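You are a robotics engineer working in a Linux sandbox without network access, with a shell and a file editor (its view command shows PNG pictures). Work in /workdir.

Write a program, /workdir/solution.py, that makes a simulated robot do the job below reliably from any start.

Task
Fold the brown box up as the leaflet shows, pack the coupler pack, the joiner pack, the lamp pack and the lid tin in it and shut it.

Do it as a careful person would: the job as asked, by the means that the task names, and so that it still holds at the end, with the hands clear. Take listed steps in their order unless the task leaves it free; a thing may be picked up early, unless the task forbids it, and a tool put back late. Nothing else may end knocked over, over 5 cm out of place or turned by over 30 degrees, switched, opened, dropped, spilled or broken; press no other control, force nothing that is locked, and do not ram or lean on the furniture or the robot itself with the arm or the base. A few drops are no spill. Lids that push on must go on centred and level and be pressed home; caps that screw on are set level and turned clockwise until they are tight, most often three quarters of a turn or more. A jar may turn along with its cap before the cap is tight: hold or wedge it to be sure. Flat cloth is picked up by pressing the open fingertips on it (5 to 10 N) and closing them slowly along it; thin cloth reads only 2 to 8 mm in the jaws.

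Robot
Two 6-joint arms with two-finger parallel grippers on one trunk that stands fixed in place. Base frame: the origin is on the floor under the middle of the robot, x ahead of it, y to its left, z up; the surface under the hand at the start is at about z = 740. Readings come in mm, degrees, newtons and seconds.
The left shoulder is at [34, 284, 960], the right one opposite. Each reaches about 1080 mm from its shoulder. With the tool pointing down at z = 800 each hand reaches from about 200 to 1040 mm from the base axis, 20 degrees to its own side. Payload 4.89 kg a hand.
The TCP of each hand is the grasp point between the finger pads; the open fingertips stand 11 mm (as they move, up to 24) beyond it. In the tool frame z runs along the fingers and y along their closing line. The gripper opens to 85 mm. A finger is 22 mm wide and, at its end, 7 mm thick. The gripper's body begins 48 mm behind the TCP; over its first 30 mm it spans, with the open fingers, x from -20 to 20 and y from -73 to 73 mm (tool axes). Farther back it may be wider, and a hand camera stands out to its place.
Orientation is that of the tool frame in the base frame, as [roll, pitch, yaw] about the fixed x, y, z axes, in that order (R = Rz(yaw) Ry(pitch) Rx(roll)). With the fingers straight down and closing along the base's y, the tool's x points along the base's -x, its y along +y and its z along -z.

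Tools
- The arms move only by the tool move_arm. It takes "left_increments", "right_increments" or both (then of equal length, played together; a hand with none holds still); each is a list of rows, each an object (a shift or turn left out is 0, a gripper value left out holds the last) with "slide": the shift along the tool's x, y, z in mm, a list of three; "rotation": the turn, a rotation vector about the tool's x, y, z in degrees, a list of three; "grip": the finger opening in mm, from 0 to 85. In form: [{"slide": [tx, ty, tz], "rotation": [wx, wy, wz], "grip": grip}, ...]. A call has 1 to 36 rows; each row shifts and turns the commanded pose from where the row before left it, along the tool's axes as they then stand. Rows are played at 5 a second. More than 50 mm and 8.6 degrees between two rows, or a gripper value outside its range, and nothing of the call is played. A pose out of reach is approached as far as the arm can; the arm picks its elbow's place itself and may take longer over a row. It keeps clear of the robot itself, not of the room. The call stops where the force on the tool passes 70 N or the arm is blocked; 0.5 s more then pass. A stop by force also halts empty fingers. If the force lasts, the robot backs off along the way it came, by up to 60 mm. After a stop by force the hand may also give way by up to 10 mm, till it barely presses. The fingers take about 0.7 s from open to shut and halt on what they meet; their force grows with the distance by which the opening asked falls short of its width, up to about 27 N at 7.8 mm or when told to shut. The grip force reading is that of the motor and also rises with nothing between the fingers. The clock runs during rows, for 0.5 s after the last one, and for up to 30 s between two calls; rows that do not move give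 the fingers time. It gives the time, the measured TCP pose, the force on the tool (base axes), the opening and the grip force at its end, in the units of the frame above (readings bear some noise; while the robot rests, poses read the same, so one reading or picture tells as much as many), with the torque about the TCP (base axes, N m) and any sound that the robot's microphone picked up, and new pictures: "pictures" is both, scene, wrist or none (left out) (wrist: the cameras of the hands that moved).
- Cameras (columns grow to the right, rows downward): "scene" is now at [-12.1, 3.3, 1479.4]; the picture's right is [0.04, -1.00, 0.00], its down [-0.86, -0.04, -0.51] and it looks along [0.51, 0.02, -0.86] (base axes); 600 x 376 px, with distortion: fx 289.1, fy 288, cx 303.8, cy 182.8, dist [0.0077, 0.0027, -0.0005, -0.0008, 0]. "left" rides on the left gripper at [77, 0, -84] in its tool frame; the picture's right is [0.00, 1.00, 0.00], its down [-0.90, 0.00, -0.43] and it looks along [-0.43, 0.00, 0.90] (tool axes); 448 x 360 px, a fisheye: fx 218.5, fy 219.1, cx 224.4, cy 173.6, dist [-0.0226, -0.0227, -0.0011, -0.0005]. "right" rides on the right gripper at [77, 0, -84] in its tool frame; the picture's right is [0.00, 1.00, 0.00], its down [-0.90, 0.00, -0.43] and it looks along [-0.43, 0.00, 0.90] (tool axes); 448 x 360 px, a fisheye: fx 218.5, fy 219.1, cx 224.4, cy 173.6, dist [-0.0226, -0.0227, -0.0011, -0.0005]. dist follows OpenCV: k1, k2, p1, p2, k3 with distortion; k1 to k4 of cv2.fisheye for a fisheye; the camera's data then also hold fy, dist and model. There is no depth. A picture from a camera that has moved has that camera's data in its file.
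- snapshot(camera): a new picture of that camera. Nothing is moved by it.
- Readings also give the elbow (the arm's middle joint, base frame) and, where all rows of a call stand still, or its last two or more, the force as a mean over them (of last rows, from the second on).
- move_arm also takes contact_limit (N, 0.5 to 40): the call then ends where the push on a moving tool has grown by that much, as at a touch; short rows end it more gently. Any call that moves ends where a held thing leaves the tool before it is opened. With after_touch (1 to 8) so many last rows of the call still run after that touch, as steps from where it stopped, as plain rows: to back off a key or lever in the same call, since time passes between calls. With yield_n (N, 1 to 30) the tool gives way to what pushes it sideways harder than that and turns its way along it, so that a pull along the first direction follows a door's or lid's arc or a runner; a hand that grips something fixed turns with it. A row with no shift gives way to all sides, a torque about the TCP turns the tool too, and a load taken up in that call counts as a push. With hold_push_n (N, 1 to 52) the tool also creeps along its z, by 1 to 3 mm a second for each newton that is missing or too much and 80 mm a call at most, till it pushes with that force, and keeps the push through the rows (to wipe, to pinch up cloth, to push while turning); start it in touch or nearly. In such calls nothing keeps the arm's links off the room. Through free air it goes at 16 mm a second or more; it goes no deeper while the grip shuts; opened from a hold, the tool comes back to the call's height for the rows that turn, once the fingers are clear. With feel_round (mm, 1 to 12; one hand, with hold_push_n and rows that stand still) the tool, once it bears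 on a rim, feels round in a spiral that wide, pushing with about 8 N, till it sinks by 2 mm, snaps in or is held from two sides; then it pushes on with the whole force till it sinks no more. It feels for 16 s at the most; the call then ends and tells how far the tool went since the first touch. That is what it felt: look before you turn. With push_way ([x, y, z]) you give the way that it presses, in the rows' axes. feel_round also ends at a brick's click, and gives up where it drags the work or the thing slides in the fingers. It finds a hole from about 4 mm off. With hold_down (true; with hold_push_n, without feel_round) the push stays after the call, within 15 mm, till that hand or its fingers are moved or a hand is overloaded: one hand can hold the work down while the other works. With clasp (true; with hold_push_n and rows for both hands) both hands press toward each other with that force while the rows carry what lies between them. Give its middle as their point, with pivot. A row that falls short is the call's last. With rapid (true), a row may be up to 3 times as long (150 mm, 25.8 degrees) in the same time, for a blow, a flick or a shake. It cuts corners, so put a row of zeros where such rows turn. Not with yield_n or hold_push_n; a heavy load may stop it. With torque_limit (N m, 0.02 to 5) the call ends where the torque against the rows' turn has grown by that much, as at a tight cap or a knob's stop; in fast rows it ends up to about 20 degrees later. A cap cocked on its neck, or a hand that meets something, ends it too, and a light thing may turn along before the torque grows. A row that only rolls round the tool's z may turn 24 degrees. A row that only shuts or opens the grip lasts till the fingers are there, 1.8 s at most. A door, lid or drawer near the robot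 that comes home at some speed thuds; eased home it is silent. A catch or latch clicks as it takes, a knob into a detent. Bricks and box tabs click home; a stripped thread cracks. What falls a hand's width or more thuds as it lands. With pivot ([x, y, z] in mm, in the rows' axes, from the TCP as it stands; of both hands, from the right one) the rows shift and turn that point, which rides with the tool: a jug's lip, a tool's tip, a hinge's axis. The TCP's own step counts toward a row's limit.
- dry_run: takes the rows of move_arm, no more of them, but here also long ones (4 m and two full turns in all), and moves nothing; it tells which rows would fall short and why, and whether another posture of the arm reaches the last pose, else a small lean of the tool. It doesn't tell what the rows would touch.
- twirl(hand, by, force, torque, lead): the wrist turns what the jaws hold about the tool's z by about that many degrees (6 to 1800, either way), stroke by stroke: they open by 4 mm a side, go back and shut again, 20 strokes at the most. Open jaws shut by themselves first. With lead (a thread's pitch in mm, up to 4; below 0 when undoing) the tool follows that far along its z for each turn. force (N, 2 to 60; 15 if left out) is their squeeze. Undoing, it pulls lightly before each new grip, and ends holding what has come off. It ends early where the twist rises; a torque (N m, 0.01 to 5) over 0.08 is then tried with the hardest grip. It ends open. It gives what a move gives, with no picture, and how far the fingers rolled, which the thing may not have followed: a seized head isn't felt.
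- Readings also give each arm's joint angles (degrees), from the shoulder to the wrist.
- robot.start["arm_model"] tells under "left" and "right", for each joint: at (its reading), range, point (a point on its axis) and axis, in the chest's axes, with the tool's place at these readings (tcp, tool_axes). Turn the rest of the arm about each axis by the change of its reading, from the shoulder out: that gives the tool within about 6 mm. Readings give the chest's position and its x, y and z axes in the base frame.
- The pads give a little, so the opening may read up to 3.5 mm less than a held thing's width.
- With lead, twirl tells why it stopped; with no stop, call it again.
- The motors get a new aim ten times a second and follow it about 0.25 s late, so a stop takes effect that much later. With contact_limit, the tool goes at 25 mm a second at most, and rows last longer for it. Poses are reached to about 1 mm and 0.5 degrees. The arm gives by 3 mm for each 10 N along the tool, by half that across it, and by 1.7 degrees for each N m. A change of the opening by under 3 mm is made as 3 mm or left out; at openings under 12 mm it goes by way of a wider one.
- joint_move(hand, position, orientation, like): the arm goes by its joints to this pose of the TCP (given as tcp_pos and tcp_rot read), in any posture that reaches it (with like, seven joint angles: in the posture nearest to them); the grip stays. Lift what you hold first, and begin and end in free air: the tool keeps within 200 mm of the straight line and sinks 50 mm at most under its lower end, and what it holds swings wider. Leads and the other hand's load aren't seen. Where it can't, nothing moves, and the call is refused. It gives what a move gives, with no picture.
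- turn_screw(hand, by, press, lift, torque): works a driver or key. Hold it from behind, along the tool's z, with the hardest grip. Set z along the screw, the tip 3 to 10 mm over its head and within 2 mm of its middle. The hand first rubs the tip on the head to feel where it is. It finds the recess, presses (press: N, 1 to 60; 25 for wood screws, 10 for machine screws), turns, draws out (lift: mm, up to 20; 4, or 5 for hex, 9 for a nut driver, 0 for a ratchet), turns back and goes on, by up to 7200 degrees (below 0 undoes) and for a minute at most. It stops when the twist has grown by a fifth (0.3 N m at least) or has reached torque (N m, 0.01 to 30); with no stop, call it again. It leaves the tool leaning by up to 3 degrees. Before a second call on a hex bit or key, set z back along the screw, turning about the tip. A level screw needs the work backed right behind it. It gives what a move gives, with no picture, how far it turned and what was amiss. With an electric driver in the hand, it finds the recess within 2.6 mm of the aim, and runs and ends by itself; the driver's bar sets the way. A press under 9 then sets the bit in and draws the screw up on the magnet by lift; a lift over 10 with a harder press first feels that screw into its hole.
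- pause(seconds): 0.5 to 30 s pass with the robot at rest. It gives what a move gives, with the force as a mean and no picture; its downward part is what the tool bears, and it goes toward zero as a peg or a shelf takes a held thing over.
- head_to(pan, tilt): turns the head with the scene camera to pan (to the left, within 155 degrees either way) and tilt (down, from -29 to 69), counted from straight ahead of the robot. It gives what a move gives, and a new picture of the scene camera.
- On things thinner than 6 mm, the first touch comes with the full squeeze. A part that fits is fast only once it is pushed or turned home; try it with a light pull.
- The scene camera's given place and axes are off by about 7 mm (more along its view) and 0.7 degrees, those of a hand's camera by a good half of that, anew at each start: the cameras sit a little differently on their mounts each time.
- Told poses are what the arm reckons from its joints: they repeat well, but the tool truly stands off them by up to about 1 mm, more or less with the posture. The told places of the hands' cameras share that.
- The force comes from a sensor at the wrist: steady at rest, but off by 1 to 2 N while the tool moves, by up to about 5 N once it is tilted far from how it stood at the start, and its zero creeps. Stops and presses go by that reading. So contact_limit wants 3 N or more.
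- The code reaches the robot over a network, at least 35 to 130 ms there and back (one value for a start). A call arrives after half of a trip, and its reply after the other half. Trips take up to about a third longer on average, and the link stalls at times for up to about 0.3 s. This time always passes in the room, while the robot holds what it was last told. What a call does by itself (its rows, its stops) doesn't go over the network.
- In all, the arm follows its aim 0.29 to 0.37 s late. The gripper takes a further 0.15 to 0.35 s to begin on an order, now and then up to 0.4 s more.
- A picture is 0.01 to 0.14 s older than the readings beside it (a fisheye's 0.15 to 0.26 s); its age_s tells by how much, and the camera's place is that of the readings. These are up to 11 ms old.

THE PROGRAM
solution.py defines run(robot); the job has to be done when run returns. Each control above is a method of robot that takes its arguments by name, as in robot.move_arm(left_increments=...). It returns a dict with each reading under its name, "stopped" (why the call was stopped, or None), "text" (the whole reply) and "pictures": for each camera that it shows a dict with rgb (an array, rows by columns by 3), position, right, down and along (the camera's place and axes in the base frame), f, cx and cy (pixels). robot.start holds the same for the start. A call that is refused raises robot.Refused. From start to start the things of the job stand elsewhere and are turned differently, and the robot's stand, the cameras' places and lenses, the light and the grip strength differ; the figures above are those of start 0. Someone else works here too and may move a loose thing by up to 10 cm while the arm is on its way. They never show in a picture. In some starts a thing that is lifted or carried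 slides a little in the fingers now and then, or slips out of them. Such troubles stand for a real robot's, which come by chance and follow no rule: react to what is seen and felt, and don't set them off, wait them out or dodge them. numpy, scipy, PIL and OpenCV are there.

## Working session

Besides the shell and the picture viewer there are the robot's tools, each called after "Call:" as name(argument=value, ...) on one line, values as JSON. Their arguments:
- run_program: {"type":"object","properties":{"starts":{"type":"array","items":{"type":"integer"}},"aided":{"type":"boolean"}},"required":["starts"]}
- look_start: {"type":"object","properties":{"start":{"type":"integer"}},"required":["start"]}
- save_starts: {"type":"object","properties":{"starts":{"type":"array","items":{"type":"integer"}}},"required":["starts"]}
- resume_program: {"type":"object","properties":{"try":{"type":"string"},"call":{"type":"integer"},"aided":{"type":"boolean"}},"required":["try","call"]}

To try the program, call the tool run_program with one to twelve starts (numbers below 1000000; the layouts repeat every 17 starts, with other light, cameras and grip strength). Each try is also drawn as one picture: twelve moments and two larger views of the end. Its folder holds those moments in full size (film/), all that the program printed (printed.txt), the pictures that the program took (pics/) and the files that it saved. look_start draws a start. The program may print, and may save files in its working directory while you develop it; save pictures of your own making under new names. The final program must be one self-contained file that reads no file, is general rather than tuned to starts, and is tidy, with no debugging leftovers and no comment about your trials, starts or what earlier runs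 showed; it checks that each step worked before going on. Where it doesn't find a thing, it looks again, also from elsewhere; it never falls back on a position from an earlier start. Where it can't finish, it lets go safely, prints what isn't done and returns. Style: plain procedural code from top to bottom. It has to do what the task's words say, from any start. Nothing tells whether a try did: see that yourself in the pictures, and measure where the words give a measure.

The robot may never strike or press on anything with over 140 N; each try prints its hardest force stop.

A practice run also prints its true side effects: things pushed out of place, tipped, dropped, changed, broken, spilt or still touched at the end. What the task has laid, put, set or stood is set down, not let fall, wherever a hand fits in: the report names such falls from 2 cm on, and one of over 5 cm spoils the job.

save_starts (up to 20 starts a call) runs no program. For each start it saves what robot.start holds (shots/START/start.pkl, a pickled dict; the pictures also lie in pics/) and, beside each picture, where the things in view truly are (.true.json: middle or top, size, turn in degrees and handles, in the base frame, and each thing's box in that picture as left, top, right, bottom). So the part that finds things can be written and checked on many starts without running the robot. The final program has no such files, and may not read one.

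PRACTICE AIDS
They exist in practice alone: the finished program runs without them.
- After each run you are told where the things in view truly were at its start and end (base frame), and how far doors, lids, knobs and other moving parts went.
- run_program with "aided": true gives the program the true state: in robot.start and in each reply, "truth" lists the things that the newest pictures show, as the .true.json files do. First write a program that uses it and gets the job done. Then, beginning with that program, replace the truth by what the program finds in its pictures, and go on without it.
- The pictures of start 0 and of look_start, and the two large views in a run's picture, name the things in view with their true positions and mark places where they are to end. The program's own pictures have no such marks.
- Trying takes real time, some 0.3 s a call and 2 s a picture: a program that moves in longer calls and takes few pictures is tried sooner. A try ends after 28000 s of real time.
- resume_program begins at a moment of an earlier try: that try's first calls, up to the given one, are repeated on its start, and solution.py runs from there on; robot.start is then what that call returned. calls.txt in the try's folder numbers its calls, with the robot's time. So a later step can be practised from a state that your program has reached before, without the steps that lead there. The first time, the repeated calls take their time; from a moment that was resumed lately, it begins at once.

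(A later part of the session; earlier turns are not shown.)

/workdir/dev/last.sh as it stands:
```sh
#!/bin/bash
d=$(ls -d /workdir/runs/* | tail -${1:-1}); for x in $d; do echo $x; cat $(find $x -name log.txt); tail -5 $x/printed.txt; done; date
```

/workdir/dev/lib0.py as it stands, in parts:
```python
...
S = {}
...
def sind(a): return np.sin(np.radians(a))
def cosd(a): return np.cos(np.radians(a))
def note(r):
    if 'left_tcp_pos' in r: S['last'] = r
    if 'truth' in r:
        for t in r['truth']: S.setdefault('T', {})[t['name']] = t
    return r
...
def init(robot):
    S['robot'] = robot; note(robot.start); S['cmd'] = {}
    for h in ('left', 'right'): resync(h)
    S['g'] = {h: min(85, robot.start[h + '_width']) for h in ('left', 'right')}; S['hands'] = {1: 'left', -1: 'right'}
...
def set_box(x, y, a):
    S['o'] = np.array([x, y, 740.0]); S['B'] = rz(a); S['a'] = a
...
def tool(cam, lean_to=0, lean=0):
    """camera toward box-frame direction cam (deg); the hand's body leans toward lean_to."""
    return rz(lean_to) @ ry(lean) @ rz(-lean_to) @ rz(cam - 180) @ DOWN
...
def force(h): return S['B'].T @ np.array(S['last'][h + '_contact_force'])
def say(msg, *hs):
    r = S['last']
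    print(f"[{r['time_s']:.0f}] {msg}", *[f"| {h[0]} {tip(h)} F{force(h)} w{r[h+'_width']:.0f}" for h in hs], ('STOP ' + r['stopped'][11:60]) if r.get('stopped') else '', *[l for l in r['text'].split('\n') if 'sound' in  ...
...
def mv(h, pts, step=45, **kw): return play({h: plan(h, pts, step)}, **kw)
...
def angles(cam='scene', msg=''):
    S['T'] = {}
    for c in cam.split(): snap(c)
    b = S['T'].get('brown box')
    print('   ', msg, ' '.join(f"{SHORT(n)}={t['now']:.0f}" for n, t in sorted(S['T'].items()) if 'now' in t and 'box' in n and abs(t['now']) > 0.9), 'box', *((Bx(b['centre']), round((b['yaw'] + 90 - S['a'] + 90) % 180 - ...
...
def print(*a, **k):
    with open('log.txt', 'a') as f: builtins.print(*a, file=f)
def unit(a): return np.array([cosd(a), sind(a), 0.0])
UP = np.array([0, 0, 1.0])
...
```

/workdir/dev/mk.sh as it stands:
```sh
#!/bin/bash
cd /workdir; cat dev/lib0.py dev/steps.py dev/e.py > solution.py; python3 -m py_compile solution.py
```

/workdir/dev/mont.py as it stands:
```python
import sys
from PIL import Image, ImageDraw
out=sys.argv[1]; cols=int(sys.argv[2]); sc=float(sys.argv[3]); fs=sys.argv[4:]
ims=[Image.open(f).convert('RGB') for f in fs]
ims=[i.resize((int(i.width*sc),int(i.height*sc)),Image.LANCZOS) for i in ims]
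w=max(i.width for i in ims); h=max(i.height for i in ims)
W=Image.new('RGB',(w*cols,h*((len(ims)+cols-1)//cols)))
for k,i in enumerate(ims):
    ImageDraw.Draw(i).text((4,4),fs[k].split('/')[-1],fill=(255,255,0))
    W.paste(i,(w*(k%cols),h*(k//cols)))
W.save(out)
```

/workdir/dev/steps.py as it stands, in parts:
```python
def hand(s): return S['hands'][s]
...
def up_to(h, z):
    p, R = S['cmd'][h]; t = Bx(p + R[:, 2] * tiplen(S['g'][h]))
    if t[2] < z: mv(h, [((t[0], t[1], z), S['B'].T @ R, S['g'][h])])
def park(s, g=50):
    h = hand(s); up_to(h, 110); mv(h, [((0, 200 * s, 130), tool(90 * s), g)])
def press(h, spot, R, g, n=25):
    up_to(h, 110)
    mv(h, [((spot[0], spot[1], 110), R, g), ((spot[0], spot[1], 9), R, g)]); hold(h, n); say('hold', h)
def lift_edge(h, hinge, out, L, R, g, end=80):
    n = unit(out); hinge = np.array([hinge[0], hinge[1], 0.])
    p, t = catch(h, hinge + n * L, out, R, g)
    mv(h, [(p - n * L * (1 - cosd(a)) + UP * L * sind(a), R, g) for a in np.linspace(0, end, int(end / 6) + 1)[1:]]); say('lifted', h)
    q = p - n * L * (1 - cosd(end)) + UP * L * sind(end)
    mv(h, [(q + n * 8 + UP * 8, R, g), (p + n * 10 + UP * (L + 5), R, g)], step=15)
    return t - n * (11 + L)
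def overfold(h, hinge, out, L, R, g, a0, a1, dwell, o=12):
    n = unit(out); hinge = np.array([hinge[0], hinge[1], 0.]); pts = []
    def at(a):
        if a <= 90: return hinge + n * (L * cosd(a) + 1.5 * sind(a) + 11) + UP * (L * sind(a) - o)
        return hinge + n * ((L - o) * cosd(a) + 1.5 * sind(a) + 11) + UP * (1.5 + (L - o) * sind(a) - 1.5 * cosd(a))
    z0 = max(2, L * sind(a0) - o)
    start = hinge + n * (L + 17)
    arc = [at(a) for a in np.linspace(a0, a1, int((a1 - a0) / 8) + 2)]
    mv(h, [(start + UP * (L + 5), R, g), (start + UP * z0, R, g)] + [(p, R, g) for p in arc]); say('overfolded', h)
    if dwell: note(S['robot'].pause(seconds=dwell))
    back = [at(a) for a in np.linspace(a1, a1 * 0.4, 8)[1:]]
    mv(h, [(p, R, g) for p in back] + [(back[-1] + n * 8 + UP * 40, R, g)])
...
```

View /workdir/v/m.png

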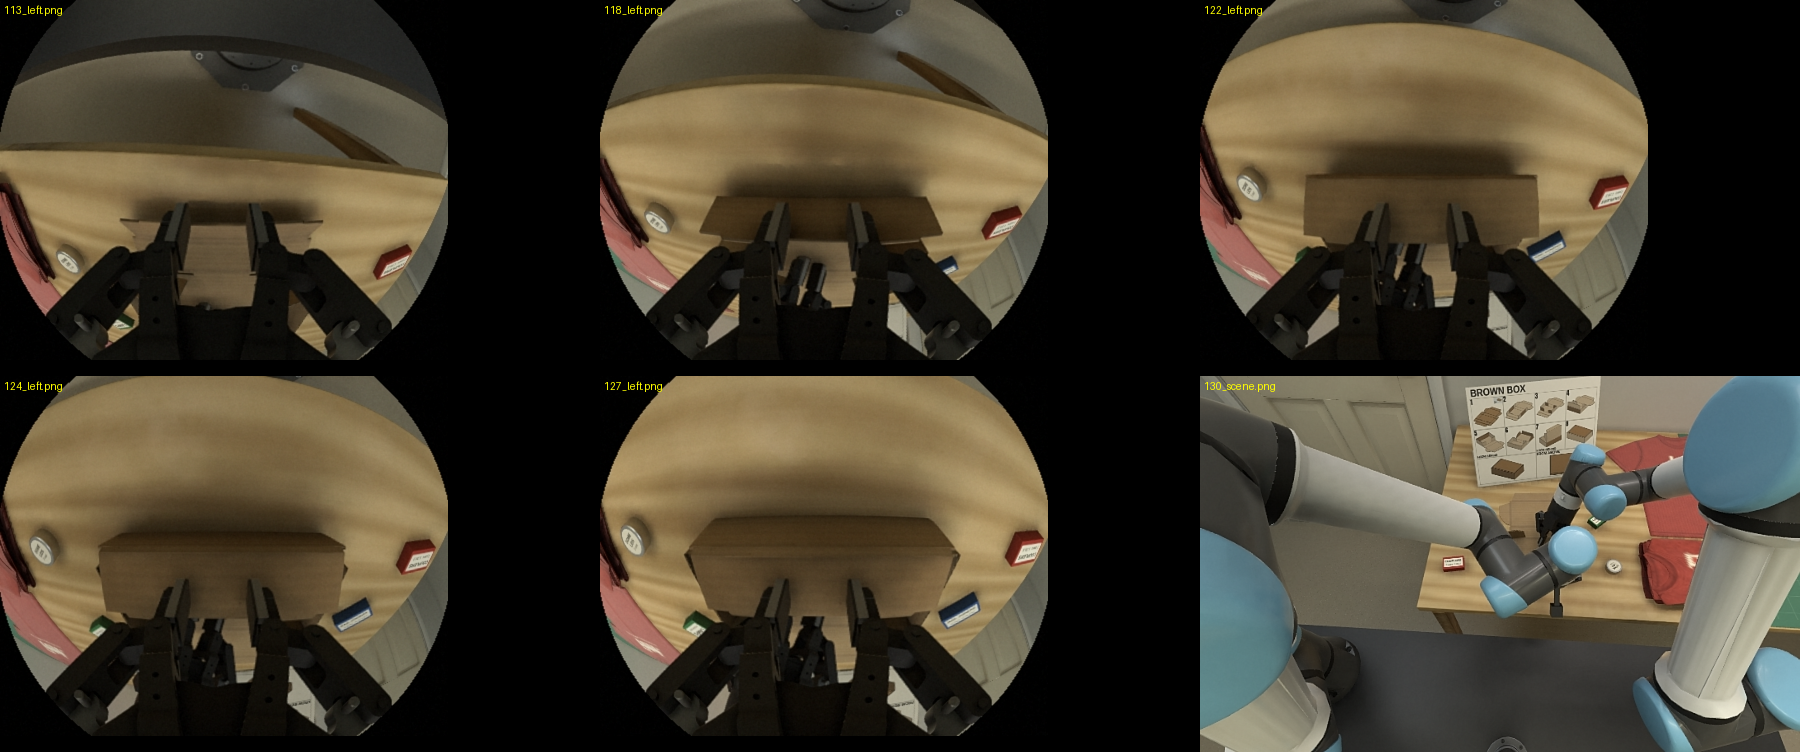

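```bash
cd /workdir && ls v | head -50; cat dev/crop.py; cat dev/cam.py
```

```text
a.png
b.png
c.png
m.png
import sys
from PIL import Image, ImageDraw
out=sys.argv[1]; cols=int(sys.argv[2]); sc=float(sys.argv[3]); box=tuple(int(x) for x in sys.argv[4].split(',')); fs=sys.argv[5:]
ims=[Image.open(f).convert('RGB') for f in fs]
ims=[(i.crop(box) if i.width==600 else i) for i in ims]
w=int((box[2]-box[0])*sc); h=int((box[3]-box[1])*sc)
W=Image.new('RGB',(w*cols,h*((len(ims)+cols-1)//cols)))
for k,i in enumerate(ims):
    s=min(w/i.width,h/i.height); i=i.resize((int(i.width*s),int(i.height*s)),Image.LANCZOS)
    ImageDraw.Draw(i).text((4,4),fs[k].split('/')[-1],fill=(255,255,0))
    W.paste(i,(w*(k%cols),h*(k//cols)))
W.save(out)
import numpy as np, cv2, json
def load(path):
    c=json.load(open(path.replace('.png','.json')))
    c={k:(np.array(v) if isinstance(v,list) else v) for k,v in c.items()}
    c['rgb']=cv2.imread(path)[:,:,::-1].copy()
    return c
def project(c,P):
    d=np.asarray(P,float)-c['position']
    x,y,z=d@c['right'],d@c['down'],d@c['along']
    k=c['dist']
    if c['model']=='fisheye':
        r=np.hypot(x,y)+1e-9; t=np.arctan2(r,z); t2=t*t
        s=t*(1+t2*(k[0]+t2*(k[1]+t2*(k[2]+t2*k[3]))))/r
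        s=np.where(t<1.25,s,1e3)
        a,b=x*s,y*s
    else:
        z=np.maximum(z,1e-3); x,y=x/z,y/z; r2=x*x+y*y
        s=1+r2*(k[0]+r2*(k[1]+r2*k[4]))
        a=x*s+2*k[2]*x*y+k[3]*(r2+2*x*x); b=y*s+k[2]*(r2+2*y*y)+2*k[3]*x*y
    return np.stack([c['cx']+c['f']*a,c['cy']+c['fy']*b],-1)
def rect(c,o,ex,ey,xs,ys):
    X,Y=np.meshgrid(xs,ys)
    P=o+X[...,None]*ex+Y[...,None]*ey
    m=project(c,P).astype(np.float32)
    return cv2.remap(c['rgb'],m[...,0],m[...,1],cv2.INTER_CUBIC)
```

```bash
cd /workdir && cat >> dev/steps.py <<'EOF'
def roll_over(h, s=1, v=0, debug=False):
    def at(u, z, tau, w):
        return np.array([u + w / 2 * cosd(tau), v, z + w / 2 * sind(tau)]), tool(90 * s, 180, tau), w
    up_to(h, 60)
    mv(h, [at(-150, 45, 45, 40), at(-135, 42, 45, 40)])
    path = [(-105, 43, 45, 40), (-80, 42, 45, 40), (-68, 38, 45, 40), (-62, 35, 42, 40), (-61.5, 34, 30, 40), (-61.5, 34, 20, 38), (-61.5, 34, 10, 37), (-61.5, 32, 0, 35),
            (-61.5, 26, 0, 30), (-61.5, 21, 0, 24), (-61.5, 18, 0, 18), (-61.5, 17, 0, 14), (-61.5, 17, 0, 9), (-61, 17, 0, 4)]
    for x in path:
        mv(h, [at(*x)], step=8); say(f'{x}', h); angles(h)
        if np.linalg.norm(force(h)) > 25: break
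    note(S['robot'].pause(seconds=2))
    mv(h, [at(-66, 17, 0, 22)]); angles(h)
    mv(h, [at(-66, 70, 0, 22)]); angles(h + ' scene')
EOF
cat > dev/e.py <<'EOF'
def run(robot):
    init(robot); set_box(435.7, -70, 4.0)
    roll_over('left', 1, 15, True)
EOF
dev/mk.sh
```

```text
(no output)
```

Call:
resume_program(try="015_start0", call=106, aided=true)

```text
start 0: the program ran to its end; ended at 190 s after 21 calls; force stops 0; side effects: spares box is still touched; spares box inner is still touched; picture: runs/016_start0/film.png
truly, at the start (base frame, mm): brown box middle [433.0, -70.0, 741.0], turned -86.0 degrees; coupler pack middle [382.0, 185.0, 749.0], turned -80.0 degrees; brown box inside top [435.0, -70.0, 743.0], turned -86.0 degrees; joiner pack middle [504.0, 131.0, 749.0], turned 135.0 degrees; lamp pack middle [571.0, -254.0, 749.0], turned -46.0 degrees; lid tin middle [400.0, -284.0, 749.0], turned 128.0 degrees; folded red t-shirt middle [390.0, -487.0, 771.0], turned 1.0 degrees; brown box left back ear middle [506.0, 49.0, 741.0], turned to 0.0 degrees (shut 90.0, open 0.0); folded red t-shirt middle [397.0, -477.0, 750.0], turned -1.0 degrees; brown box left lid wing middle [587.0, 44.0, 741.0], turned to 0.0 degrees (shut 90.0, open 0.0); brown box left side middle [426.0, 44.0, 741.0], turned to 0.0 degrees (shut 90.0, open 0.0); brown box right back ear middle [522.0, -178.0, 741.0], turned to 0.0 degrees (shut 90.0, open 0.0); brown box right side middle [441.0, -184.0, 741.0], turned to 0.0 degrees (shut 90.0, open 0.0); brown box right lid wing middle [601.0, -162.0, 741.0], turned to 0.0 degrees (shut 90.0, open 0.0); brown box left front ear middle [341.0, 38.0, 741.0], turned to -0.0 degrees (shut 90.0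, open 0.0); brown box right front ear middle [357.0, -189.0, 741.0], turned to -0.0 degrees (shut 90.0, open 0.0)
truly, at the end (base frame, mm): brown box middle [435.0, -69.0, 741.0], turned -86.0 degrees; coupler pack middle [382.0, 185.0, 749.0], turned -80.0 degrees; brown box inside top [437.0, -69.0, 743.0], turned -86.0 degrees; joiner pack middle [504.0, 131.0, 749.0], turned 135.0 degrees; lamp pack middle [571.0, -254.0, 749.0], turned -46.0 degrees; lid tin middle [400.0, -284.0, 749.0], turned 128.0 degrees; brown box inner wall middle [374.0, -74.0, 808.0], turned to 46.2 degrees (shut 90.0, open 0.0); brown box wall top middle [361.0, -74.0, 788.0], turned to 10.3 degrees (shut 90.0, open 0.0); brown box right back ear middle [498.0, -135.0, 767.0], turned to 84.7 degrees (shut 90.0, open 0.0); brown box back wall middle [517.0, -64.0, 741.0], turned to 0.3 degrees (shut 90.0, open 0.0); brown box front wall middle [369.0, -74.0, 763.0], turned to 71.2 degrees (shut 90.0, open 0.0); brown box right side middle [442.0, -164.0, 764.0], turned to 81.0 degrees (shut 90.0, open 0.0); brown box left front ear middle [375.0, -7.0, 768.0], turned to 90.5 degrees (shut 90.0, open 0.0); brown box left back ear middle [485.0, 4.0, 767.0], turned to 91.5 degrees (shut 90.0, open 0.0); brown box right front ear middle [383.0, -140.0, 768.0], turned to 88.6 degrees (shut 90.0, open 0.0); brown box left side middle [429.0, 25.0, 764.0], turned to 81.2 degrees (shut 90.0, open 0.0)
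truly, parts that move: brown box left back ear turns from 90 (shut) to 0 (open) degrees: 0 at the start, 0 to 91.5 on the way, 91.5 at the end; brown box left lid wing turns from 90 (shut) to 0 (open) degrees: 0 at the start, 0 to 0 on the way, -0 at the end; brown box left side turns from 90 (shut) to 0 (open) degrees: 0 at the start, 0 to 81.2 on the way, 81.2 at the end; brown box right back ear turns from 90 (shut) to 0 (open) degrees: 0 at the start, 0 to 84.8 on the way, 84.7 at the end; brown box right side turns from 90 (shut) to 0 (open) degrees: 0 at the start, 0 to 81 on the way, 81 at the end; brown box right lid wing turns from 90 (shut) to 0 (open) degrees: 0 at the start, 0 to 0 on the way, 0 at the end; brown box left front ear turns from 90 (shut) to 0 (open) degrees: -0 at the start, -0 to 116.8 on the way, 90.5 at the end; brown box right front ear turns from 90 (shut) to 0 (open) degrees: -0 at the start, -0 to 119.9 on the way, 88.6 at the end
```

```bash
cd /workdir && dev/last.sh
```

```text
/workdir/runs/016_start0
[177] (-105, 43, 45, 40) | l [-92.2  15.1  58.1] F[-0.3 -0.4  0.4] w40 
     FW=64 IW=33 LBE=92 LFE=91 LS=75 RBE=85 RFE=89 RS=75 WT=10 box [-0.6  1.   1. ] 0.0 0
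[178] (-80, 42, 45, 40) | l [-65.   15.2  55.7] F[-0.7 -1.4  1. ] w40 
     FW=82 IW=38 LBE=92 LFE=91 LS=75 RBE=85 RFE=89 RS=75 WT=13 box [-0.6  1.   1. ] 0.0 0
[179] (-68, 38, 45, 40) | l [-53.5  15.2  52.4] F[-1.7  0.5  1.9] w40 
     FW=92 IW=39 LBE=92 LFE=95 LS=76 RBE=85 RFE=94 RS=76 WT=14 box [-0.6  1.   1. ] 0.0 0
[180] (-62, 35, 42, 40) | l [-46.8  15.2  49.3] F[-1.5  0.   1.9] w41 
     FW=93 IW=49 LBE=92 LFE=103 LS=76 RBE=85 RFE=103 RS=76 WT=17 box [-0.6  1.   1. ] 0.0 0
[182] (-61.5, 34, 30, 40) | l [-44.2  14.6  45.3] F[-1.5 -0.1  4.2] w40 
     FW=95 IW=56 LBE=92 LFE=116 LS=76 RBE=85 RFE=117 RS=76 WT=23 box [-0.6  1.   1. ] 0.0 0
[183] (-61.5, 34, 20, 38) | l [-41.8  14.4  47.6] F[-0.4  3.7 16.2] w40 
     FW=96 IW=57 LBE=92 LFE=117 LS=76 RBE=85 RFE=120 RS=76 WT=23 box [-0.6  1.   1. ] 0.0 0
[184] (-61.5, 34, 10, 37) | l [-38.7  14.7  47.7] F[ 6.3  5.5 24.5] w41 
     FW=95 IW=63 LBE=92 LFE=116 LS=77 RBE=85 RFE=119 RS=77 WT=21 box [-0.6  1.   1. ] 0.0 0
     FW=85 IW=77 LBE=92 LFE=91 LS=81 RFE=89 RS=81 WT=16 box [-0.6  1.   1. ] 0.0 0
     FW=71 IW=45 LBE=92 LFE=90 LS=81 RBE=85 RFE=89 RS=81 WT=10 box [-0.6  1.   1. ] 0.0 0
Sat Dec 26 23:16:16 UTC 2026
```

```bash
cd /workdir && ls runs/016_start0/pics | grep png; python3 dev/mont.py v/m.png 3 1.3 $(ls runs/016_start0/pics/*left.png | tail -7 | head -6); cat runs/016_start0/calls.txt | tail -22
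```

```text
132_scene.png
135_left.png
137_left.png
139_left.png
141_left.png
144_left.png
146_left.png
148_left.png
151_left.png
153_left.png
154_scene.png
106 171.9 s snapshot
107 175.2 s move_arm
108 176.7 s move_arm
109 176.7 s snapshot
110 178.2 s move_arm
111 178.2 s snapshot
112 179.3 s move_arm
113 179.4 s snapshot
114 180.5 s move_arm
115 180.5 s snapshot
116 181.6 s move_arm
117 181.7 s snapshot
118 182.7 s move_arm
119 182.8 s snapshot
120 184.5 s move_arm
121 184.6 s snapshot
122 187.1 s pause
123 189.0 s move_arm
124 189.1 s snapshot
125 190.1 s move_arm
126 190.1 s snapshot
127 190.2 s snapshot
```

View /workdir/v/m.png

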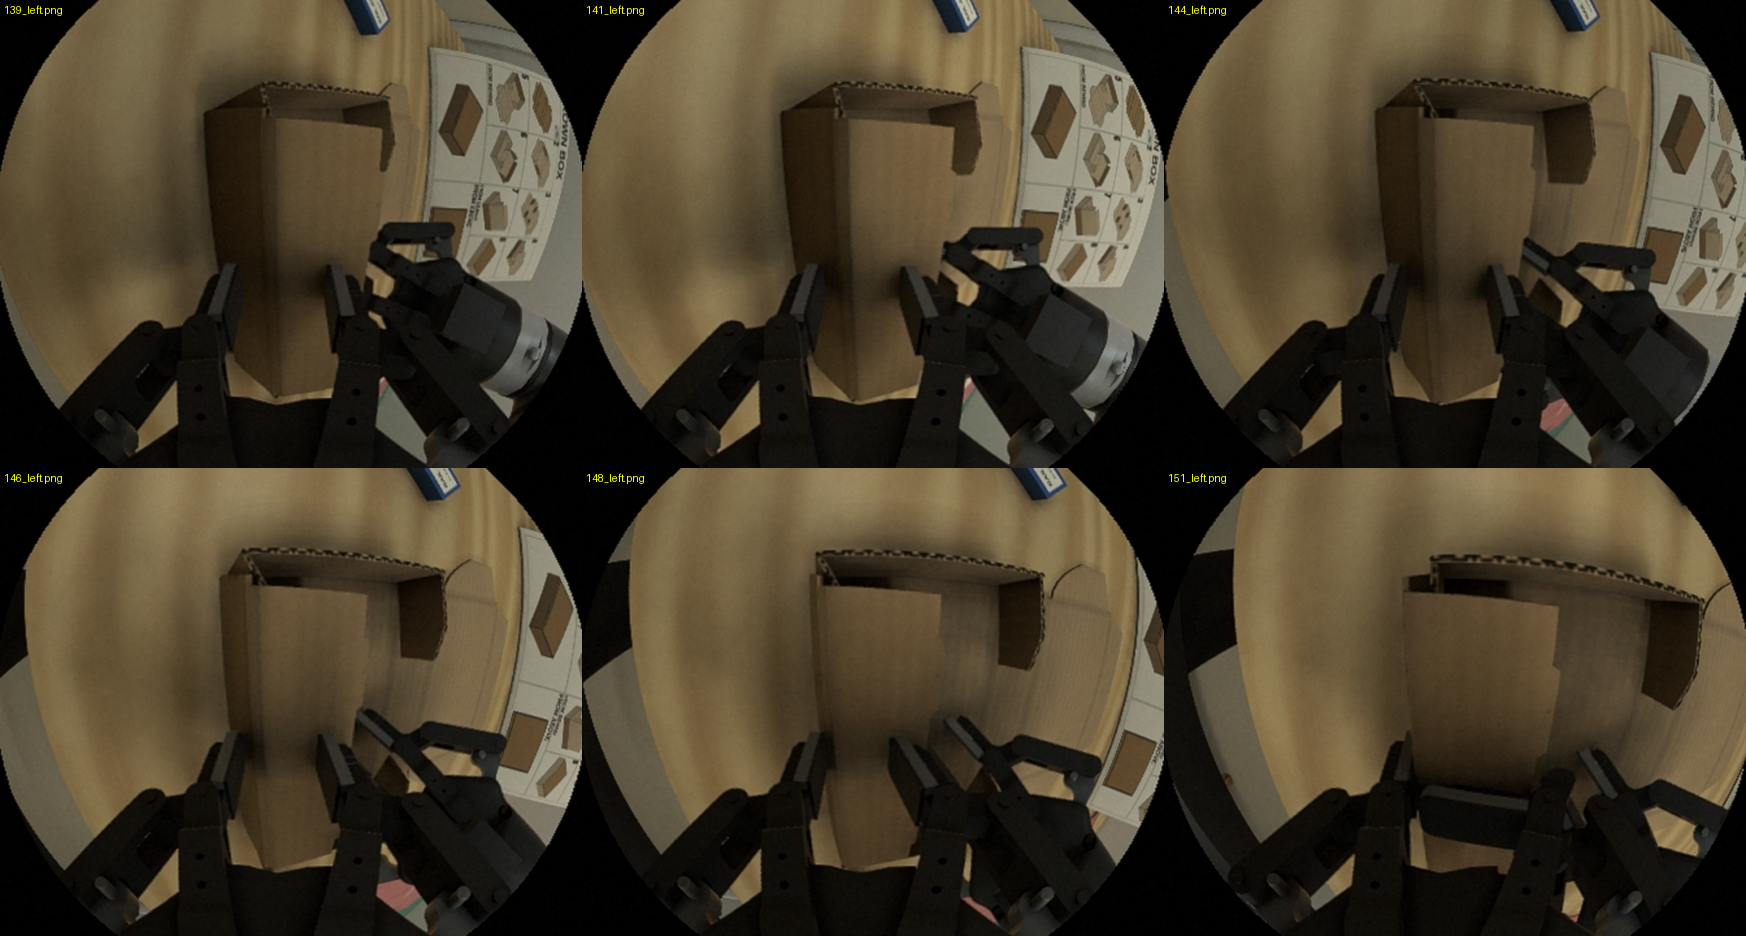

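```bash
cd /workdir && cat runs/012_start0/log.txt; sed -n 1,40p runs/012_start0/calls.txt | tr '\n' ';'; cat runs/011_start0/log.txt | tail -30
```

```text
[9] hold | r [  0.6 -44.2   5.4] F[-4.6 -5.9 22.9] w52 
[13] catch 1 | l [ -0.5 146.9   0.1] F[-1.5  7.2  4.3] w61 
[16] lifted | l [ -0.1 107.9  45.8] F[1.  3.8 6. ] w61 
hinge [-0.5 90.9  0.1]
[22] overfolded | l [-0.5 79.5 25.8] F[1.5 6.2 3.7] w60 
     LBE=-1 LFE=-1 LS=81 box [ 0.5 -0.5  1. ] 0.2 0
[47] hold | l [ 0.1 43.5  5.2] F[-1.4  8.3 21.7] w52 
[50] catch 0 | r [  -0.8 -148.2    0.4] F[-0.6 -6.9  3.4] w60 
[54] lifted | r [  -0.9 -109.8   45.8] F[ 0.2 -3.2  5.4] w60 
hinge [ -0.8 -92.2   0.4]
[59] overfolded | r [ -1.6 -80.9  26.3] F[ 0.3 -4.7  2.2] w60 
     LBE=-1 LFE=-1 LS=81 RBE=-1 RFE=-1 RS=81 box [ 0.4 -1.5  1. ] 0.2 0
[84] ear 130 | r [-50.9 -96.5  15.1] F[-17.3 -12.2   4.9] w57 
[86] ear pinched | r [-28.6 -88.2  14.9] F[-3.6 -4.9  2.4] w15 
     IW=1 LFE=-1 LS=72 RBE=-1 RFE=31 RS=94 WT=1 box [40.2 23.9  1. ] 13.2 0
     IW=1 LFE=-1 LS=72 RBE=-1 RFE=14 RS=81 WT=1 box [39.2 24.   1. ] 12.2 0
[96] ear 130 | r [ 46.5 -95.5  17.1] F[ 5.9 -4.3  4. ] w57 
[99] ear pinched | r [ 26.4 -86.9  14.8] F[ 0.6 -2.   0.3] w16 
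     LFE=-1 LS=72 RBE=-1 RFE=4 RS=108 box [36.2 24.2  1. ] 12.2 0
     LFE=-1 LS=72 RBE=-1 RFE=9 RS=81 box [36.2 24.2  1. ] 12.2 0
[113] hold | r [  0.2 -38.7   5.3] F[-2.1 -6.2 20.3] w52 
[120] ear 130 | l [-44.9  94.1  13.6] F[-0.6 -0.1  0.2] w56 
[122] ear pinched | l [-28.1  89.7  13.2] F[-2.1  8.9 -1. ] w18 
     LFE=121 LS=92 RBE=-1 RFE=9 RS=81 box [42.6 15.7  1. ] 10.2 0
     LFE=69 LS=81 RBE=-1 RFE=9 RS=81 box [42.6 15.7  1. ] 9.2 0
[132] ear 130 | l [47.4 94.3 17.3] F[3.6 0.6 7.7] w57 
[134] ear pinched | l [28.4 89.3 13.8] F[1.6 6.6 4. ] w18 
     LBE=1 LFE=69 LS=92 RBE=-1 RFE=9 RS=81 box [40.9  4.8  1. ] 9.2 0
     LBE=1 LFE=69 LS=81 RBE=-1 RFE=9 RS=81 box [40.9  4.8  1. ] 9.2 0
     LBE=1 LFE=69 LS=81 RBE=-1 RFE=9 RS=81 box [40.9  4.8  2. ] 9.2 0
1 2.9 s move_arm;2 6.6 s move_arm;3 8.7 s move_arm;4 10.2 s move_arm;5 11.1 s move_arm;6 12.0 s move_arm;7 12.9 s move_arm;8 16.2 s move_arm;9 17.7 s move_arm;10 21.6 s move_arm;11 37.1 s pause;12 39.4 s move_arm;13 39.5 s snapshot;14 40.5 s move_arm;15 42.0 s move_arm;16 43.0 s move_arm;17 44.7 s move_arm;18 46.9 s move_arm;19 48.4 s move_arm;20 49.2 s move_arm;21 50.1 s move_arm;22 53.6 s move_arm;23 55.0 s move_arm;24 58.9 s move_arm;25 74.5 s pause;26 76.8 s move_arm;27 76.8 s snapshot;28 77.7 s move_arm;29 84.0 s move_arm;30 86.3 s move_arm;31 86.3 s snapshot;32 89.9 s pause;33 91.8 s move_arm;34 91.8 s snapshot;35 96.3 s move_arm;36 98.6 s move_arm;37 98.7 s snapshot;38 102.2 s pause;39 104.1 s move_arm;40 104.2 s snapshot;cat: runs/011_start0/log.txt: No such file or directory
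```

```bash
cd /workdir && cat > dev/e.py <<'EOF'
def over2(h, s, a1, dwell, o=12, L=45):
    n = unit(90 * s); hinge = np.array([-0.8, 92.2 * s, 0.]); R = tool(90 * s); g = 60
    def at(a):
        if a <= 90: return hinge + n * (L * cosd(a) + 1.5 * sind(a) + 11) + UP * (L * sind(a) - o)
        return hinge + n * ((L - o) * cosd(a) + 1.5 * sind(a) + 11) + UP * (1.5 + (L - o) * sind(a) - 1.5 * cosd(a))
    mv(h, [(at(50) + UP * 30, R, g)] + [(at(a), R, g) for a in np.linspace(50, a1, 12)]); say(f'over {a1} {dwell}', h); angles(h)
    while dwell > 0:
        note(S['robot'].pause(seconds=min(dwell, 15))); dwell -= 15; say('   dwell', h)
    mv(h, [(at(a), R, g) for a in np.linspace(a1, 50, 10)]); angles(h)
def run(robot):
    init(robot); set_box(433, -70, 4.0)
    for a, d in ((138, 0), (138, 30), (138, 60), (146, 0), (154, 0), (162, 0), (162, 15)):
        over2('right', -1, a, d)
EOF
dev/mk.sh
```

```text
(no output)
```

Call:
resume_program(try="012_start0", call=27, aided=true)

```text
start 0: the program ran to its end; ended at 226 s after 35 calls; force stops 0; side effects: spares box is still touched; picture: runs/017_start0/film.png
truly, at the start (base frame, mm): brown box middle [433.0, -70.0, 741.0], turned -86.0 degrees; coupler pack middle [382.0, 185.0, 749.0], turned -80.0 degrees; brown box inside top [435.0, -70.0, 743.0], turned -86.0 degrees; joiner pack middle [504.0, 131.0, 749.0], turned 135.0 degrees; lamp pack middle [571.0, -254.0, 749.0], turned -46.0 degrees; lid tin middle [400.0, -284.0, 749.0], turned 128.0 degrees; folded red t-shirt middle [390.0, -487.0, 771.0], turned 1.0 degrees; brown box left back ear middle [506.0, 49.0, 741.0], turned to 0.0 degrees (shut 90.0, open 0.0); folded red t-shirt middle [397.0, -477.0,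 750.0], turned -1.0 degrees; brown box left lid wing middle [587.0, 44.0, 741.0], turned to 0.0 degrees (shut 90.0, open 0.0); brown box left side middle [426.0, 44.0, 741.0], turned to 0.0 degrees (shut 90.0, open 0.0); brown box right back ear middle [522.0, -178.0, 741.0], turned to 0.0 degrees (shut 90.0, open 0.0); brown box right side middle [441.0, -184.0, 741.0], turned to 0.0 degrees (shut 90.0, open 0.0); brown box right lid wing middle [601.0, -162.0, 741.0], turned to 0.0 degrees (shut 90.0, open 0.0); brown box left front ear middle [341.0, 38.0, 741.0], turned to -0.0 degrees (shut 90.0, open 0.0); brown box right front ear middle [357.0, -189.0, 741.0], turned to -0.0 degrees (shut 90.0, open 0.0)
truly, at the end (base frame, mm): brown box middle [435.0, -72.0, 741.0], turned -86.0 degrees; coupler pack middle [382.0, 185.0, 749.0], turned -80.0 degrees; brown box inside top [437.0, -71.0, 743.0], turned -86.0 degrees; joiner pack middle [504.0, 131.0, 749.0], turned 135.0 degrees; lamp pack middle [571.0, -254.0, 749.0], turned -46.0 degrees; lid tin middle [400.0, -284.0, 749.0], turned 128.0 degrees; brown box right side middle [442.0, -161.0, 764.0], turned to 94.5 degrees (shut 90.0, open 0.0); brown box left side middle [429.0, 23.0, 764.0], turned to 80.9 degrees (shut 90.0, open 0.0); brown box right front ear middle [365.0, -185.0, 765.0], turned to -39.8 degrees (shut 90.0, open 0.0); brown box right back ear middle [518.0, -172.0, 765.0], turned to -39.8 degrees (shut 90.0, open 0.0); brown box left back ear middle [510.0, 29.0, 763.0], turned to -0.9 degrees (shut 90.0, open 0.0); brown box left front ear middle [345.0, 18.0, 764.0], turned to -0.9 degrees (shut 90.0, open 0.0); brown box front wall middle [354.0, -77.0, 742.0], turned to 0.0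 degrees (shut 90.0, open 0.0); brown box back wall middle [517.0, -66.0, 741.0], turned to 0.1 degrees (shut 90.0, open 0.0); brown box wall top middle [328.0, -79.0, 742.0], turned to -0.0 degrees (shut 90.0, open 0.0); brown box inner wall middle [303.0, -81.0, 742.0], turned to -0.0 degrees (shut 90.0, open 0.0)
truly, parts that move: brown box left back ear turns from 90 (shut) to 0 (open) degrees: 0 at the start, -1 to 0 on the way, -0.9 at the end; brown box left lid wing turns from 90 (shut) to 0 (open) degrees: 0 at the start, 0 to 0 on the way, 0 at the end; brown box left side turns from 90 (shut) to 0 (open) degrees: 0 at the start, 0 to 81 on the way, 80.9 at the end; brown box right back ear turns from 90 (shut) to 0 (open) degrees: 0 at the start, -70.3 to 0 on the way, -39.8 at the end; brown box right side turns from 90 (shut) to 0 (open) degrees: 0 at the start, 0 to 158.1 on the way, 94.5 at the end; brown box right lid wing turns from 90 (shut) to 0 (open) degrees: 0 at the start, 0 to 0 on the way, 0 at the end; brown box left front ear turns from 90 (shut) to 0 (open) degrees: -0 at the start, -1 to -0 on the way, -0.9 at the end; brown box right front ear turns from 90 (shut) to 0 (open) degrees: -0 at the start, -70.3 to -0 on the way, -39.8 at the end
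```

```bash
cd /workdir && dev/last.sh
```

```text
/workdir/runs/017_start0
[80] over 138 0 | r [ -0.3 -80.7  25.6] F[-0.5 -3.5  3.8] w60 
     LBE=-1 LFE=-1 LS=81 RBE=-2 RFE=-2 RS=136 box [ 0.9 -1.1  1. ] 0.0 0
     LBE=-1 LFE=-1 LS=81 RBE=-1 RFE=-1 RS=81 box [ 0.9 -1.1  1. ] 0.0 0
[86] over 138 30 | r [ -0.9 -80.8  25.8] F[-0.1 -4.9  2.4] w60 
     LBE=-1 LFE=-1 LS=81 RBE=-2 RFE=-2 RS=136 box [ 0.9 -1.1  1. ] 0.0 0
[102]    dwell | r [ -0.8 -80.6  25.6] F[ 0.1 -4.4  2.7] w60 
[117]    dwell | r [ -0.8 -80.5  25.7] F[ 0.4 -4.1  2.5] w60 
     LBE=-1 LS=81 RBE=-1 RFE=-1 RS=81 box [ 1.9 -1.1  1. ] 0.0 0
[123] over 138 60 | r [ -0.9 -81.1  25.7] F[-0.3 -3.1  3.9] w60 
     LBE=-1 LS=81 RBE=-2 RFE=-2 RS=136 box [ 1.9 -1.1  1. ] 0.0 0
[139]    dwell | r [ -0.7 -80.9  25.5] F[ 0.2 -3.5  3.4] w60 
[154]    dwell | r [ -0.6 -80.9  25.5] F[ 0.2 -3.6  3.5] w60 
[170]    dwell | r [ -0.5 -80.8  25.4] F[ 0.1 -3.4  3.7] w60 
[186]    dwell | r [ -0.5 -80.8  25.4] F[ 0.2 -3.8  3.7] w60 
     LS=81 RBE=-1 RFE=-1 RS=81 box [ 1.9 -2.1  1. ] 0.0 0
[192] over 146 0 | r [ -0.6 -79.3  23.4] F[-0.8 -7.5  8.7] w61 
     LS=81 RBE=-11 RFE=-11 RS=141 box [ 1.9 -2.1  1. ] 0.0 0
     LS=81 RBE=-1 RFE=-1 RS=82 box [ 1.9 -2.1  1. ] 0.0 0
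[198] over 154 0 | r [ -0.6 -77.9  21.9] F[ -1.8 -13.   13. ] w62 
     LS=81 RBE=-19 RFE=-19 RS=144 box [ 1.9 -2.1  1. ] 0.0 0
     LS=81 RBE=-8 RFE=-8 RS=103 box [ 1.9 -2.1  1. ] 0.0 0
[203] over 162 0 | r [ -0.  -76.4  19.9] F[ -1.9 -13.1  17.4] w62 
     LS=81 RBE=-31 RFE=-31 RS=148 box [ 1.9 -2.1  1. ] 0.0 0
     LS=81 RBE=-18 RFE=-18 RS=95 box [ 1.9 -2.1  1. ] 0.0 0
[208] over 162 15 | r [ -0.7 -75.2  18.8] F[ -1.4 -10.9  15.9] w62 
     LS=81 RBE=-42 RFE=-42 RS=151 box [ 1.9 -2.1  1. ] 0.0 0
[224]    dwell | r [ -0.8 -73.1  15.4] F[-0.4 -4.5  7.9] w61 
     LS=81 RBE=-40 RFE=-40 RS=94 box [ 1.9 -2.1  1. ] 0.0 0
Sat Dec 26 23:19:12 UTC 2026
```

```bash
cd /workdir && python3 - <<'EOF'
s=open('dev/steps.py').read()
s=s.replace('''def overfold(h, hinge, out, L, R, g, a0, a1, dwell, o=12):
    n = unit(out); hinge = np.array([hinge[0], hinge[1], 0.]); pts = []''','''def overfold(h, hinge, out, L, R, g, a0, a1, dwell, o=12, hz=0):
    n = unit(out); hinge = np.array([hinge[0], hinge[1], hz + 0.]); pts = []''')
s=s[:s.index('def roll_over')]
s+='''def nudge(s):
    h = hand(s); R = tool(90 * s); up_to(h, 70)
    mv(h, [((0, 125 * s, 70), R, 30), ((0, 125 * s, 33), R, 30), ((0, 111 * s, 33), R, 30)])
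    mv(h, [((0, 102.5 * s, 33), R, 30)], step=5); say('nudge', h); angles(h)
    mv(h, [((0, 120 * s, 35), R, 30), ((0, 125 * s, 70), R, 30)]); angles(h)
def roll_over(h, s=1, v=0, debug=False):
    def at(u, z, tau, w):
        return np.array([u + w / 2 * cosd(tau), v, z + w / 2 * sind(tau)]), tool(90 * s, 180, tau), w
    up_to(h, 60)
    mv(h, [at(-135, 50, 45, 50), at(-125, 22, 45, 50)])
    path = [(-85, 22, 45, 50), (-72, 30, 45, 48), (-64, 33, 42, 44), (-63, 34, 32, 40), (-63, 34, 22, 38), (-63, 34, 12, 36), (-62.5, 32, 2, 33),
            (-62, 26, 0, 28), (-62, 21, 0, 23), (-61.5, 18, 0, 18), (-61.5, 17, 0, 14), (-61.5, 17, 0, 9), (-61, 17, 0, 4)]
    for x in path:
        mv(h, [at(*x)], step=8); say(f'{x}', h); angles(h)
        if np.linalg.norm(force(h)) > 15: return
    note(S['robot'].pause(seconds=2))
    mv(h, [at(-66, 17, 0, 22)]); angles(h)
    mv(h, [at(-66, 70, 0, 22)]); angles(h + ' scene')
'''
open('dev/steps.py','w').write(s)
EOF
cat > dev/e.py <<'EOF'
def run(robot):
    init(robot); set_box(435, -71, 3.8)
    press('left', (0, 25), tool(90, 90, 15), 20); nudge(-1); park(-1); park(1)
    press('right', (20, -12), tool(-45, -45, 22), 20); nudge(1)
    R = tool(180)
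    up_to('left', 110); mv('left', [((-165, 0, 110), R, 36)])
    hinge = lift_edge('left', (-108, 0), 180, 44, R, 36, end=80); print(hinge); angles('left')
    overfold('left', (hinge[0] - 0.5, 0), 180, 42, R, 36, 30, 165, 5, hz=4); angles('left')
    h2 = lift_edge('left', (-59.3, 0), 180, 53, R, 36, end=80); print(h2); angles('left scene')
    roll_over('left', 1, 15, True)
EOF
dev/mk.sh
```

```text
(no output)
```

Call:
resume_program(try="014_start0", call=80, aided=true)

```text
start 0: the program ran to its end; ended at 215 s after 61 calls; force stops 0; side effects: spares box is still touched; spares box front is still touched; spares box roll is still touched; spares box inner is still touched; picture: runs/018_start0/film.png
truly, at the start (base frame, mm): brown box middle [433.0, -70.0, 741.0], turned -86.0 degrees; coupler pack middle [382.0, 185.0, 749.0], turned -80.0 degrees; brown box inside top [435.0, -70.0, 743.0], turned -86.0 degrees; joiner pack middle [504.0, 131.0, 749.0], turned 135.0 degrees; lamp pack middle [571.0, -254.0, 749.0], turned -46.0 degrees; lid tin middle [400.0, -284.0, 749.0], turned 128.0 degrees; folded red t-shirt middle [390.0, -487.0, 771.0], turned 1.0 degrees; brown box left back ear middle [506.0, 49.0, 741.0], turned to 0.0 degrees (shut 90.0, open 0.0); folded red t-shirt middle [397.0, -477.0, 750.0], turned -1.0 degrees; brown box left lid wing middle [587.0, 44.0, 741.0], turned to 0.0 degrees (shut 90.0, open 0.0); brown box left side middle [426.0, 44.0, 741.0], turned to 0.0 degrees (shut 90.0, open 0.0); brown box right back ear middle [522.0, -178.0, 741.0], turned to 0.0 degrees (shut 90.0, open 0.0); brown box right side middle [441.0, -184.0, 741.0], turned to 0.0 degrees (shut 90.0, open 0.0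); brown box right lid wing middle [601.0, -162.0, 741.0], turned to 0.0 degrees (shut 90.0, open 0.0); brown box left front ear middle [341.0, 38.0, 741.0], turned to -0.0 degrees (shut 90.0, open 0.0); brown box right front ear middle [357.0, -189.0, 741.0], turned to -0.0 degrees (shut 90.0, open 0.0)
truly, at the end (base frame, mm): brown box middle [437.0, -69.0, 741.0], turned -86.0 degrees; coupler pack middle [382.0, 185.0, 749.0], turned -80.0 degrees; brown box inside top [439.0, -69.0, 743.0], turned -86.0 degrees; joiner pack middle [504.0, 131.0, 749.0], turned 135.0 degrees; lamp pack middle [571.0, -254.0, 749.0], turned -46.0 degrees; lid tin middle [400.0, -284.0, 749.0], turned 128.0 degrees; brown box inner wall middle [389.0, -72.0, 783.0], turned to 117.9 degrees (shut 90.0, open 0.0); brown box wall top middle [369.0, -74.0, 789.0], turned to 8.1 degrees (shut 90.0, open 0.0); brown box front wall middle [374.0, -73.0, 764.0], turned to 78.9 degrees (shut 90.0, open 0.0); brown box left front ear middle [377.0, -10.0, 764.0], turned to 88.9 degrees (shut 90.0, open 0.0); brown box right back ear middle [499.0, -132.0, 764.0], turned to 84.7 degrees (shut 90.0, open 0.0); brown box back wall middle [518.0, -64.0, 742.0], turned to 0.4 degrees (shut 90.0, open 0.0); brown box right side middle [443.0, -161.0, 764.0], turned to 89.5 degrees (shut 90.0, open 0.0); brown box right front ear middle [385.0, -136.0, 764.0], turned to 88.9 degrees (shut 90.0, open 0.0); brown box left back ear middle [488.0, 0.0, 764.0], turned to 91.5 degrees (shut 90.0, open 0.0); brown box left side middle [431.0, 22.0, 764.0], turned to 89.5 degrees (shut 90.0, open 0.0)
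truly, parts that move: brown box left back ear turns from 90 (shut) to 0 (open) degrees: 0 at the start, 0 to 91.5 on the way, 91.5 at the end; brown box left lid wing turns from 90 (shut) to 0 (open) degrees: 0 at the start, 0 to 0 on the way, 0 at the end; brown box left side turns from 90 (shut) to 0 (open) degrees: 0 at the start, 0 to 91.7 on the way, 89.5 at the end; brown box right back ear turns from 90 (shut) to 0 (open) degrees: 0 at the start, 0 to 84.8 on the way, 84.7 at the end; brown box right side turns from 90 (shut) to 0 (open) degrees: 0 at the start, 0 to 92 on the way, 89.5 at the end; brown box right lid wing turns from 90 (shut) to 0 (open) degrees: 0 at the start, 0 to 0 on the way, 0 at the end; brown box left front ear turns from 90 (shut) to 0 (open) degrees: -0 at the start, -0 to 92.7 on the way, 88.9 at the end; brown box right front ear turns from 90 (shut) to 0 (open) degrees: -0 at the start, -0 to 91.4 on the way, 88.9 at the end
```

```bash
cd /workdir && dev/last.sh
```

```text
/workdir/runs/018_start0
[145] hold | l [ 0.2 23.9  5.2] F[-3.6  8.9 22.7] w21 
[147] nudge | r [  -0.3 -103.1   32.6] F[ 0.1 -1.7  1.1] w29 
     LBE=92 LFE=91 LS=75 RBE=85 RFE=84 RS=92 box [0. 0. 1.] 0.2 0
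     LBE=92 LFE=91 LS=75 RBE=85 RFE=84 RS=82 box [0. 0. 1.] 0.2 0
[158] hold | r [ 19.9 -11.9   6.5] F[ 2.2 -5.4 24.3] w21 
[161] nudge | l [  0.1 102.6  33.4] F[0.7 0.9 0.5] w30 
     LBE=92 LFE=91 LS=92 RBE=85 RFE=84 RS=82 box [0. 0. 1.] 0.2 0
     LBE=92 LFE=91 LS=82 RBE=85 RFE=84 RS=82 box [0. 0. 1.] 0.2 0
[169] catch 0 | l [-164.4   -0.2    0.3] F[-8.2 -2.   3.6] w36 
[172] lifted | l [-126.2    0.    44.5] F[-4.1  1.5  7.6] w36 
[-109.4   -0.2    0.3]
     IW=27 LBE=92 LFE=91 LS=82 RBE=85 RFE=84 RS=82 WT=8 box [2.1 0.9 1. ] 0.2 0
[179] overfolded | l [-93.   -0.2  15.7] F[-2.4 -0.9  3.6] w36 
     IW=82 LBE=92 LFE=90 LS=82 RBE=85 RFE=84 RS=82 WT=10 box [2.1 0.9 1. ] 0.2 0
[191] catch 2 | l [-121.2   -0.3    0.3] F[-7.8  0.5  5.2] w36 
[195] lifted | l [-76.4  -0.3  51. ] F[-2.1  0.3  0.6] w36 
[-57.2  -0.3   0.3]
     FW=38 IW=82 LBE=92 LFE=90 LS=82 RBE=85 RFE=88 RS=81 WT=10 box [2.1 0.9 1. ] 0.2 0
[203] (-85, 22, 45, 50) | l [-67.4  14.5  39.9] F[-0.2 -0.4  0.9] w50 
     FW=53 IW=97 LBE=92 LFE=90 LS=82 RBE=85 RFE=88 RS=81 WT=11 box [2.1 0.9 1. ] 0.2 0
[204] (-72, 30, 45, 48) | l [-56.   15.   46.7] F[-3.4  0.6 -1.7] w50 
     FW=62 IW=80 LBE=92 LFE=90 LS=82 RBE=85 RFE=88 RS=81 WT=7 box [2.1 0.9 1. ] 0.2 0
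[206] (-64, 33, 42, 44) | l [-51.1  14.9  47.4] F[-7.9  1.3 -2.2] w50 
     FW=69 IW=81 LBE=92 LFE=90 LS=82 RBE=85 RFE=88 RS=81 WT=2 box [2.1 0.9 1. ] 0.2 0
[207] (-63, 34, 32, 40) | l [-49.3  15.4  43.3] F[-7.4 -1.6 -4.7] w46 
     FW=70 IW=95 LBE=92 LFE=90 LS=82 RBE=85 RFE=88 RS=81 box [2.1 1.9 2. ] -0.8 0
[209] (-63, 34, 22, 38) | l [-48.2  15.7  39.8] F[-6.9  2.2  0.4] w44 
     FW=71 IW=104 LBE=92 LFE=90 LS=82 RBE=85 RFE=88 RS=81 box [2.1 1.9 2. ] -0.8 0
[211] (-63, 34, 12, 36) | l [-45.6  15.5  36.8] F[-2.6  1.6  0.2] w43 
     FW=76 IW=106 LBE=92 LFE=93 LS=83 RBE=85 RFE=91 RS=83 WT=2 box [2.1 1.9 1. ] -0.8 0
[212] (-62.5, 32, 2, 33) | l [-45.7  15.7  33.4] F[-0.7  3.9  1.2] w43 
     FW=78 IW=110 LBE=92 LFE=92 LS=87 RBE=85 RFE=91 RS=86 WT=6 box [2.1 1.9 1. ] -0.8 0
[213] (-62, 26, 0, 28) | l [-47.4  15.5  31.6] F[-0.9  5.1  8.2] w42 
     FW=77 IW=112 LBE=92 LFE=89 LS=88 RBE=85 RFE=88 RS=88 WT=8 box [2.1 1.9 1. ] 0.2 0
[214] (-62, 21, 0, 23) | l [-46.9  15.4  26.9] F[5.5 3.4 7.6] w41 
     FW=78 IW=116 LBE=92 LFE=89 LS=89 RBE=85 RFE=89 RS=89 WT=9 box [2.1 1.9 1. ] 0.2 0
[214] (-61.5, 18, 0, 18) | l [-47.   15.4  26.2] F[ 9.   3.2 11.8] w40 
     FW=79 IW=118 LBE=92 LFE=89 LS=90 RBE=85 RFE=89 RS=90 WT=8 box [2.1 1.9 1. ] 0.2 0
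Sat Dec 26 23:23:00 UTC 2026
```

```bash
cd /workdir && python3 dev/mont.py v/m.png 4 1 $(ls runs/018_start0/pics/*left.png | tail -12); cat runs/018_start0/calls.txt | tail -48 | tr '\n' ';'
```

```text
94 159.6 s move_arm;95 160.7 s move_arm;96 160.7 s snapshot;97 161.8 s move_arm;98 161.8 s snapshot;99 162.8 s move_arm;100 165.8 s move_arm;101 167.3 s move_arm;102 168.2 s move_arm;103 169.1 s move_arm;104 172.4 s move_arm;105 173.9 s move_arm;106 173.9 s snapshot;107 178.6 s move_arm;108 184.1 s pause;109 186.4 s move_arm;110 186.5 s snapshot;111 187.8 s move_arm;112 188.7 s move_arm;113 189.5 s move_arm;114 190.4 s move_arm;115 191.3 s move_arm;116 194.6 s move_arm;117 196.3 s move_arm;118 196.3 s snapshot;119 196.4 s snapshot;120 197.3 s move_arm;121 200.9 s move_arm;122 202.8 s move_arm;123 202.8 s snapshot;124 203.9 s move_arm;125 204.0 s snapshot;126 205.5 s move_arm;127 205.6 s snapshot;128 206.7 s move_arm;129 206.7 s snapshot;130 208.6 s move_arm;131 208.6 s snapshot;132 210.6 s move_arm;133 210.6 s snapshot;134 211.7 s move_arm;135 211.8 s snapshot;136 212.7 s move_arm;137 212.7 s snapshot;138 213.6 s move_arm;139 213.6 s snapshot;140 214.5 s move_arm;141 214.7 s snapshot;
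```

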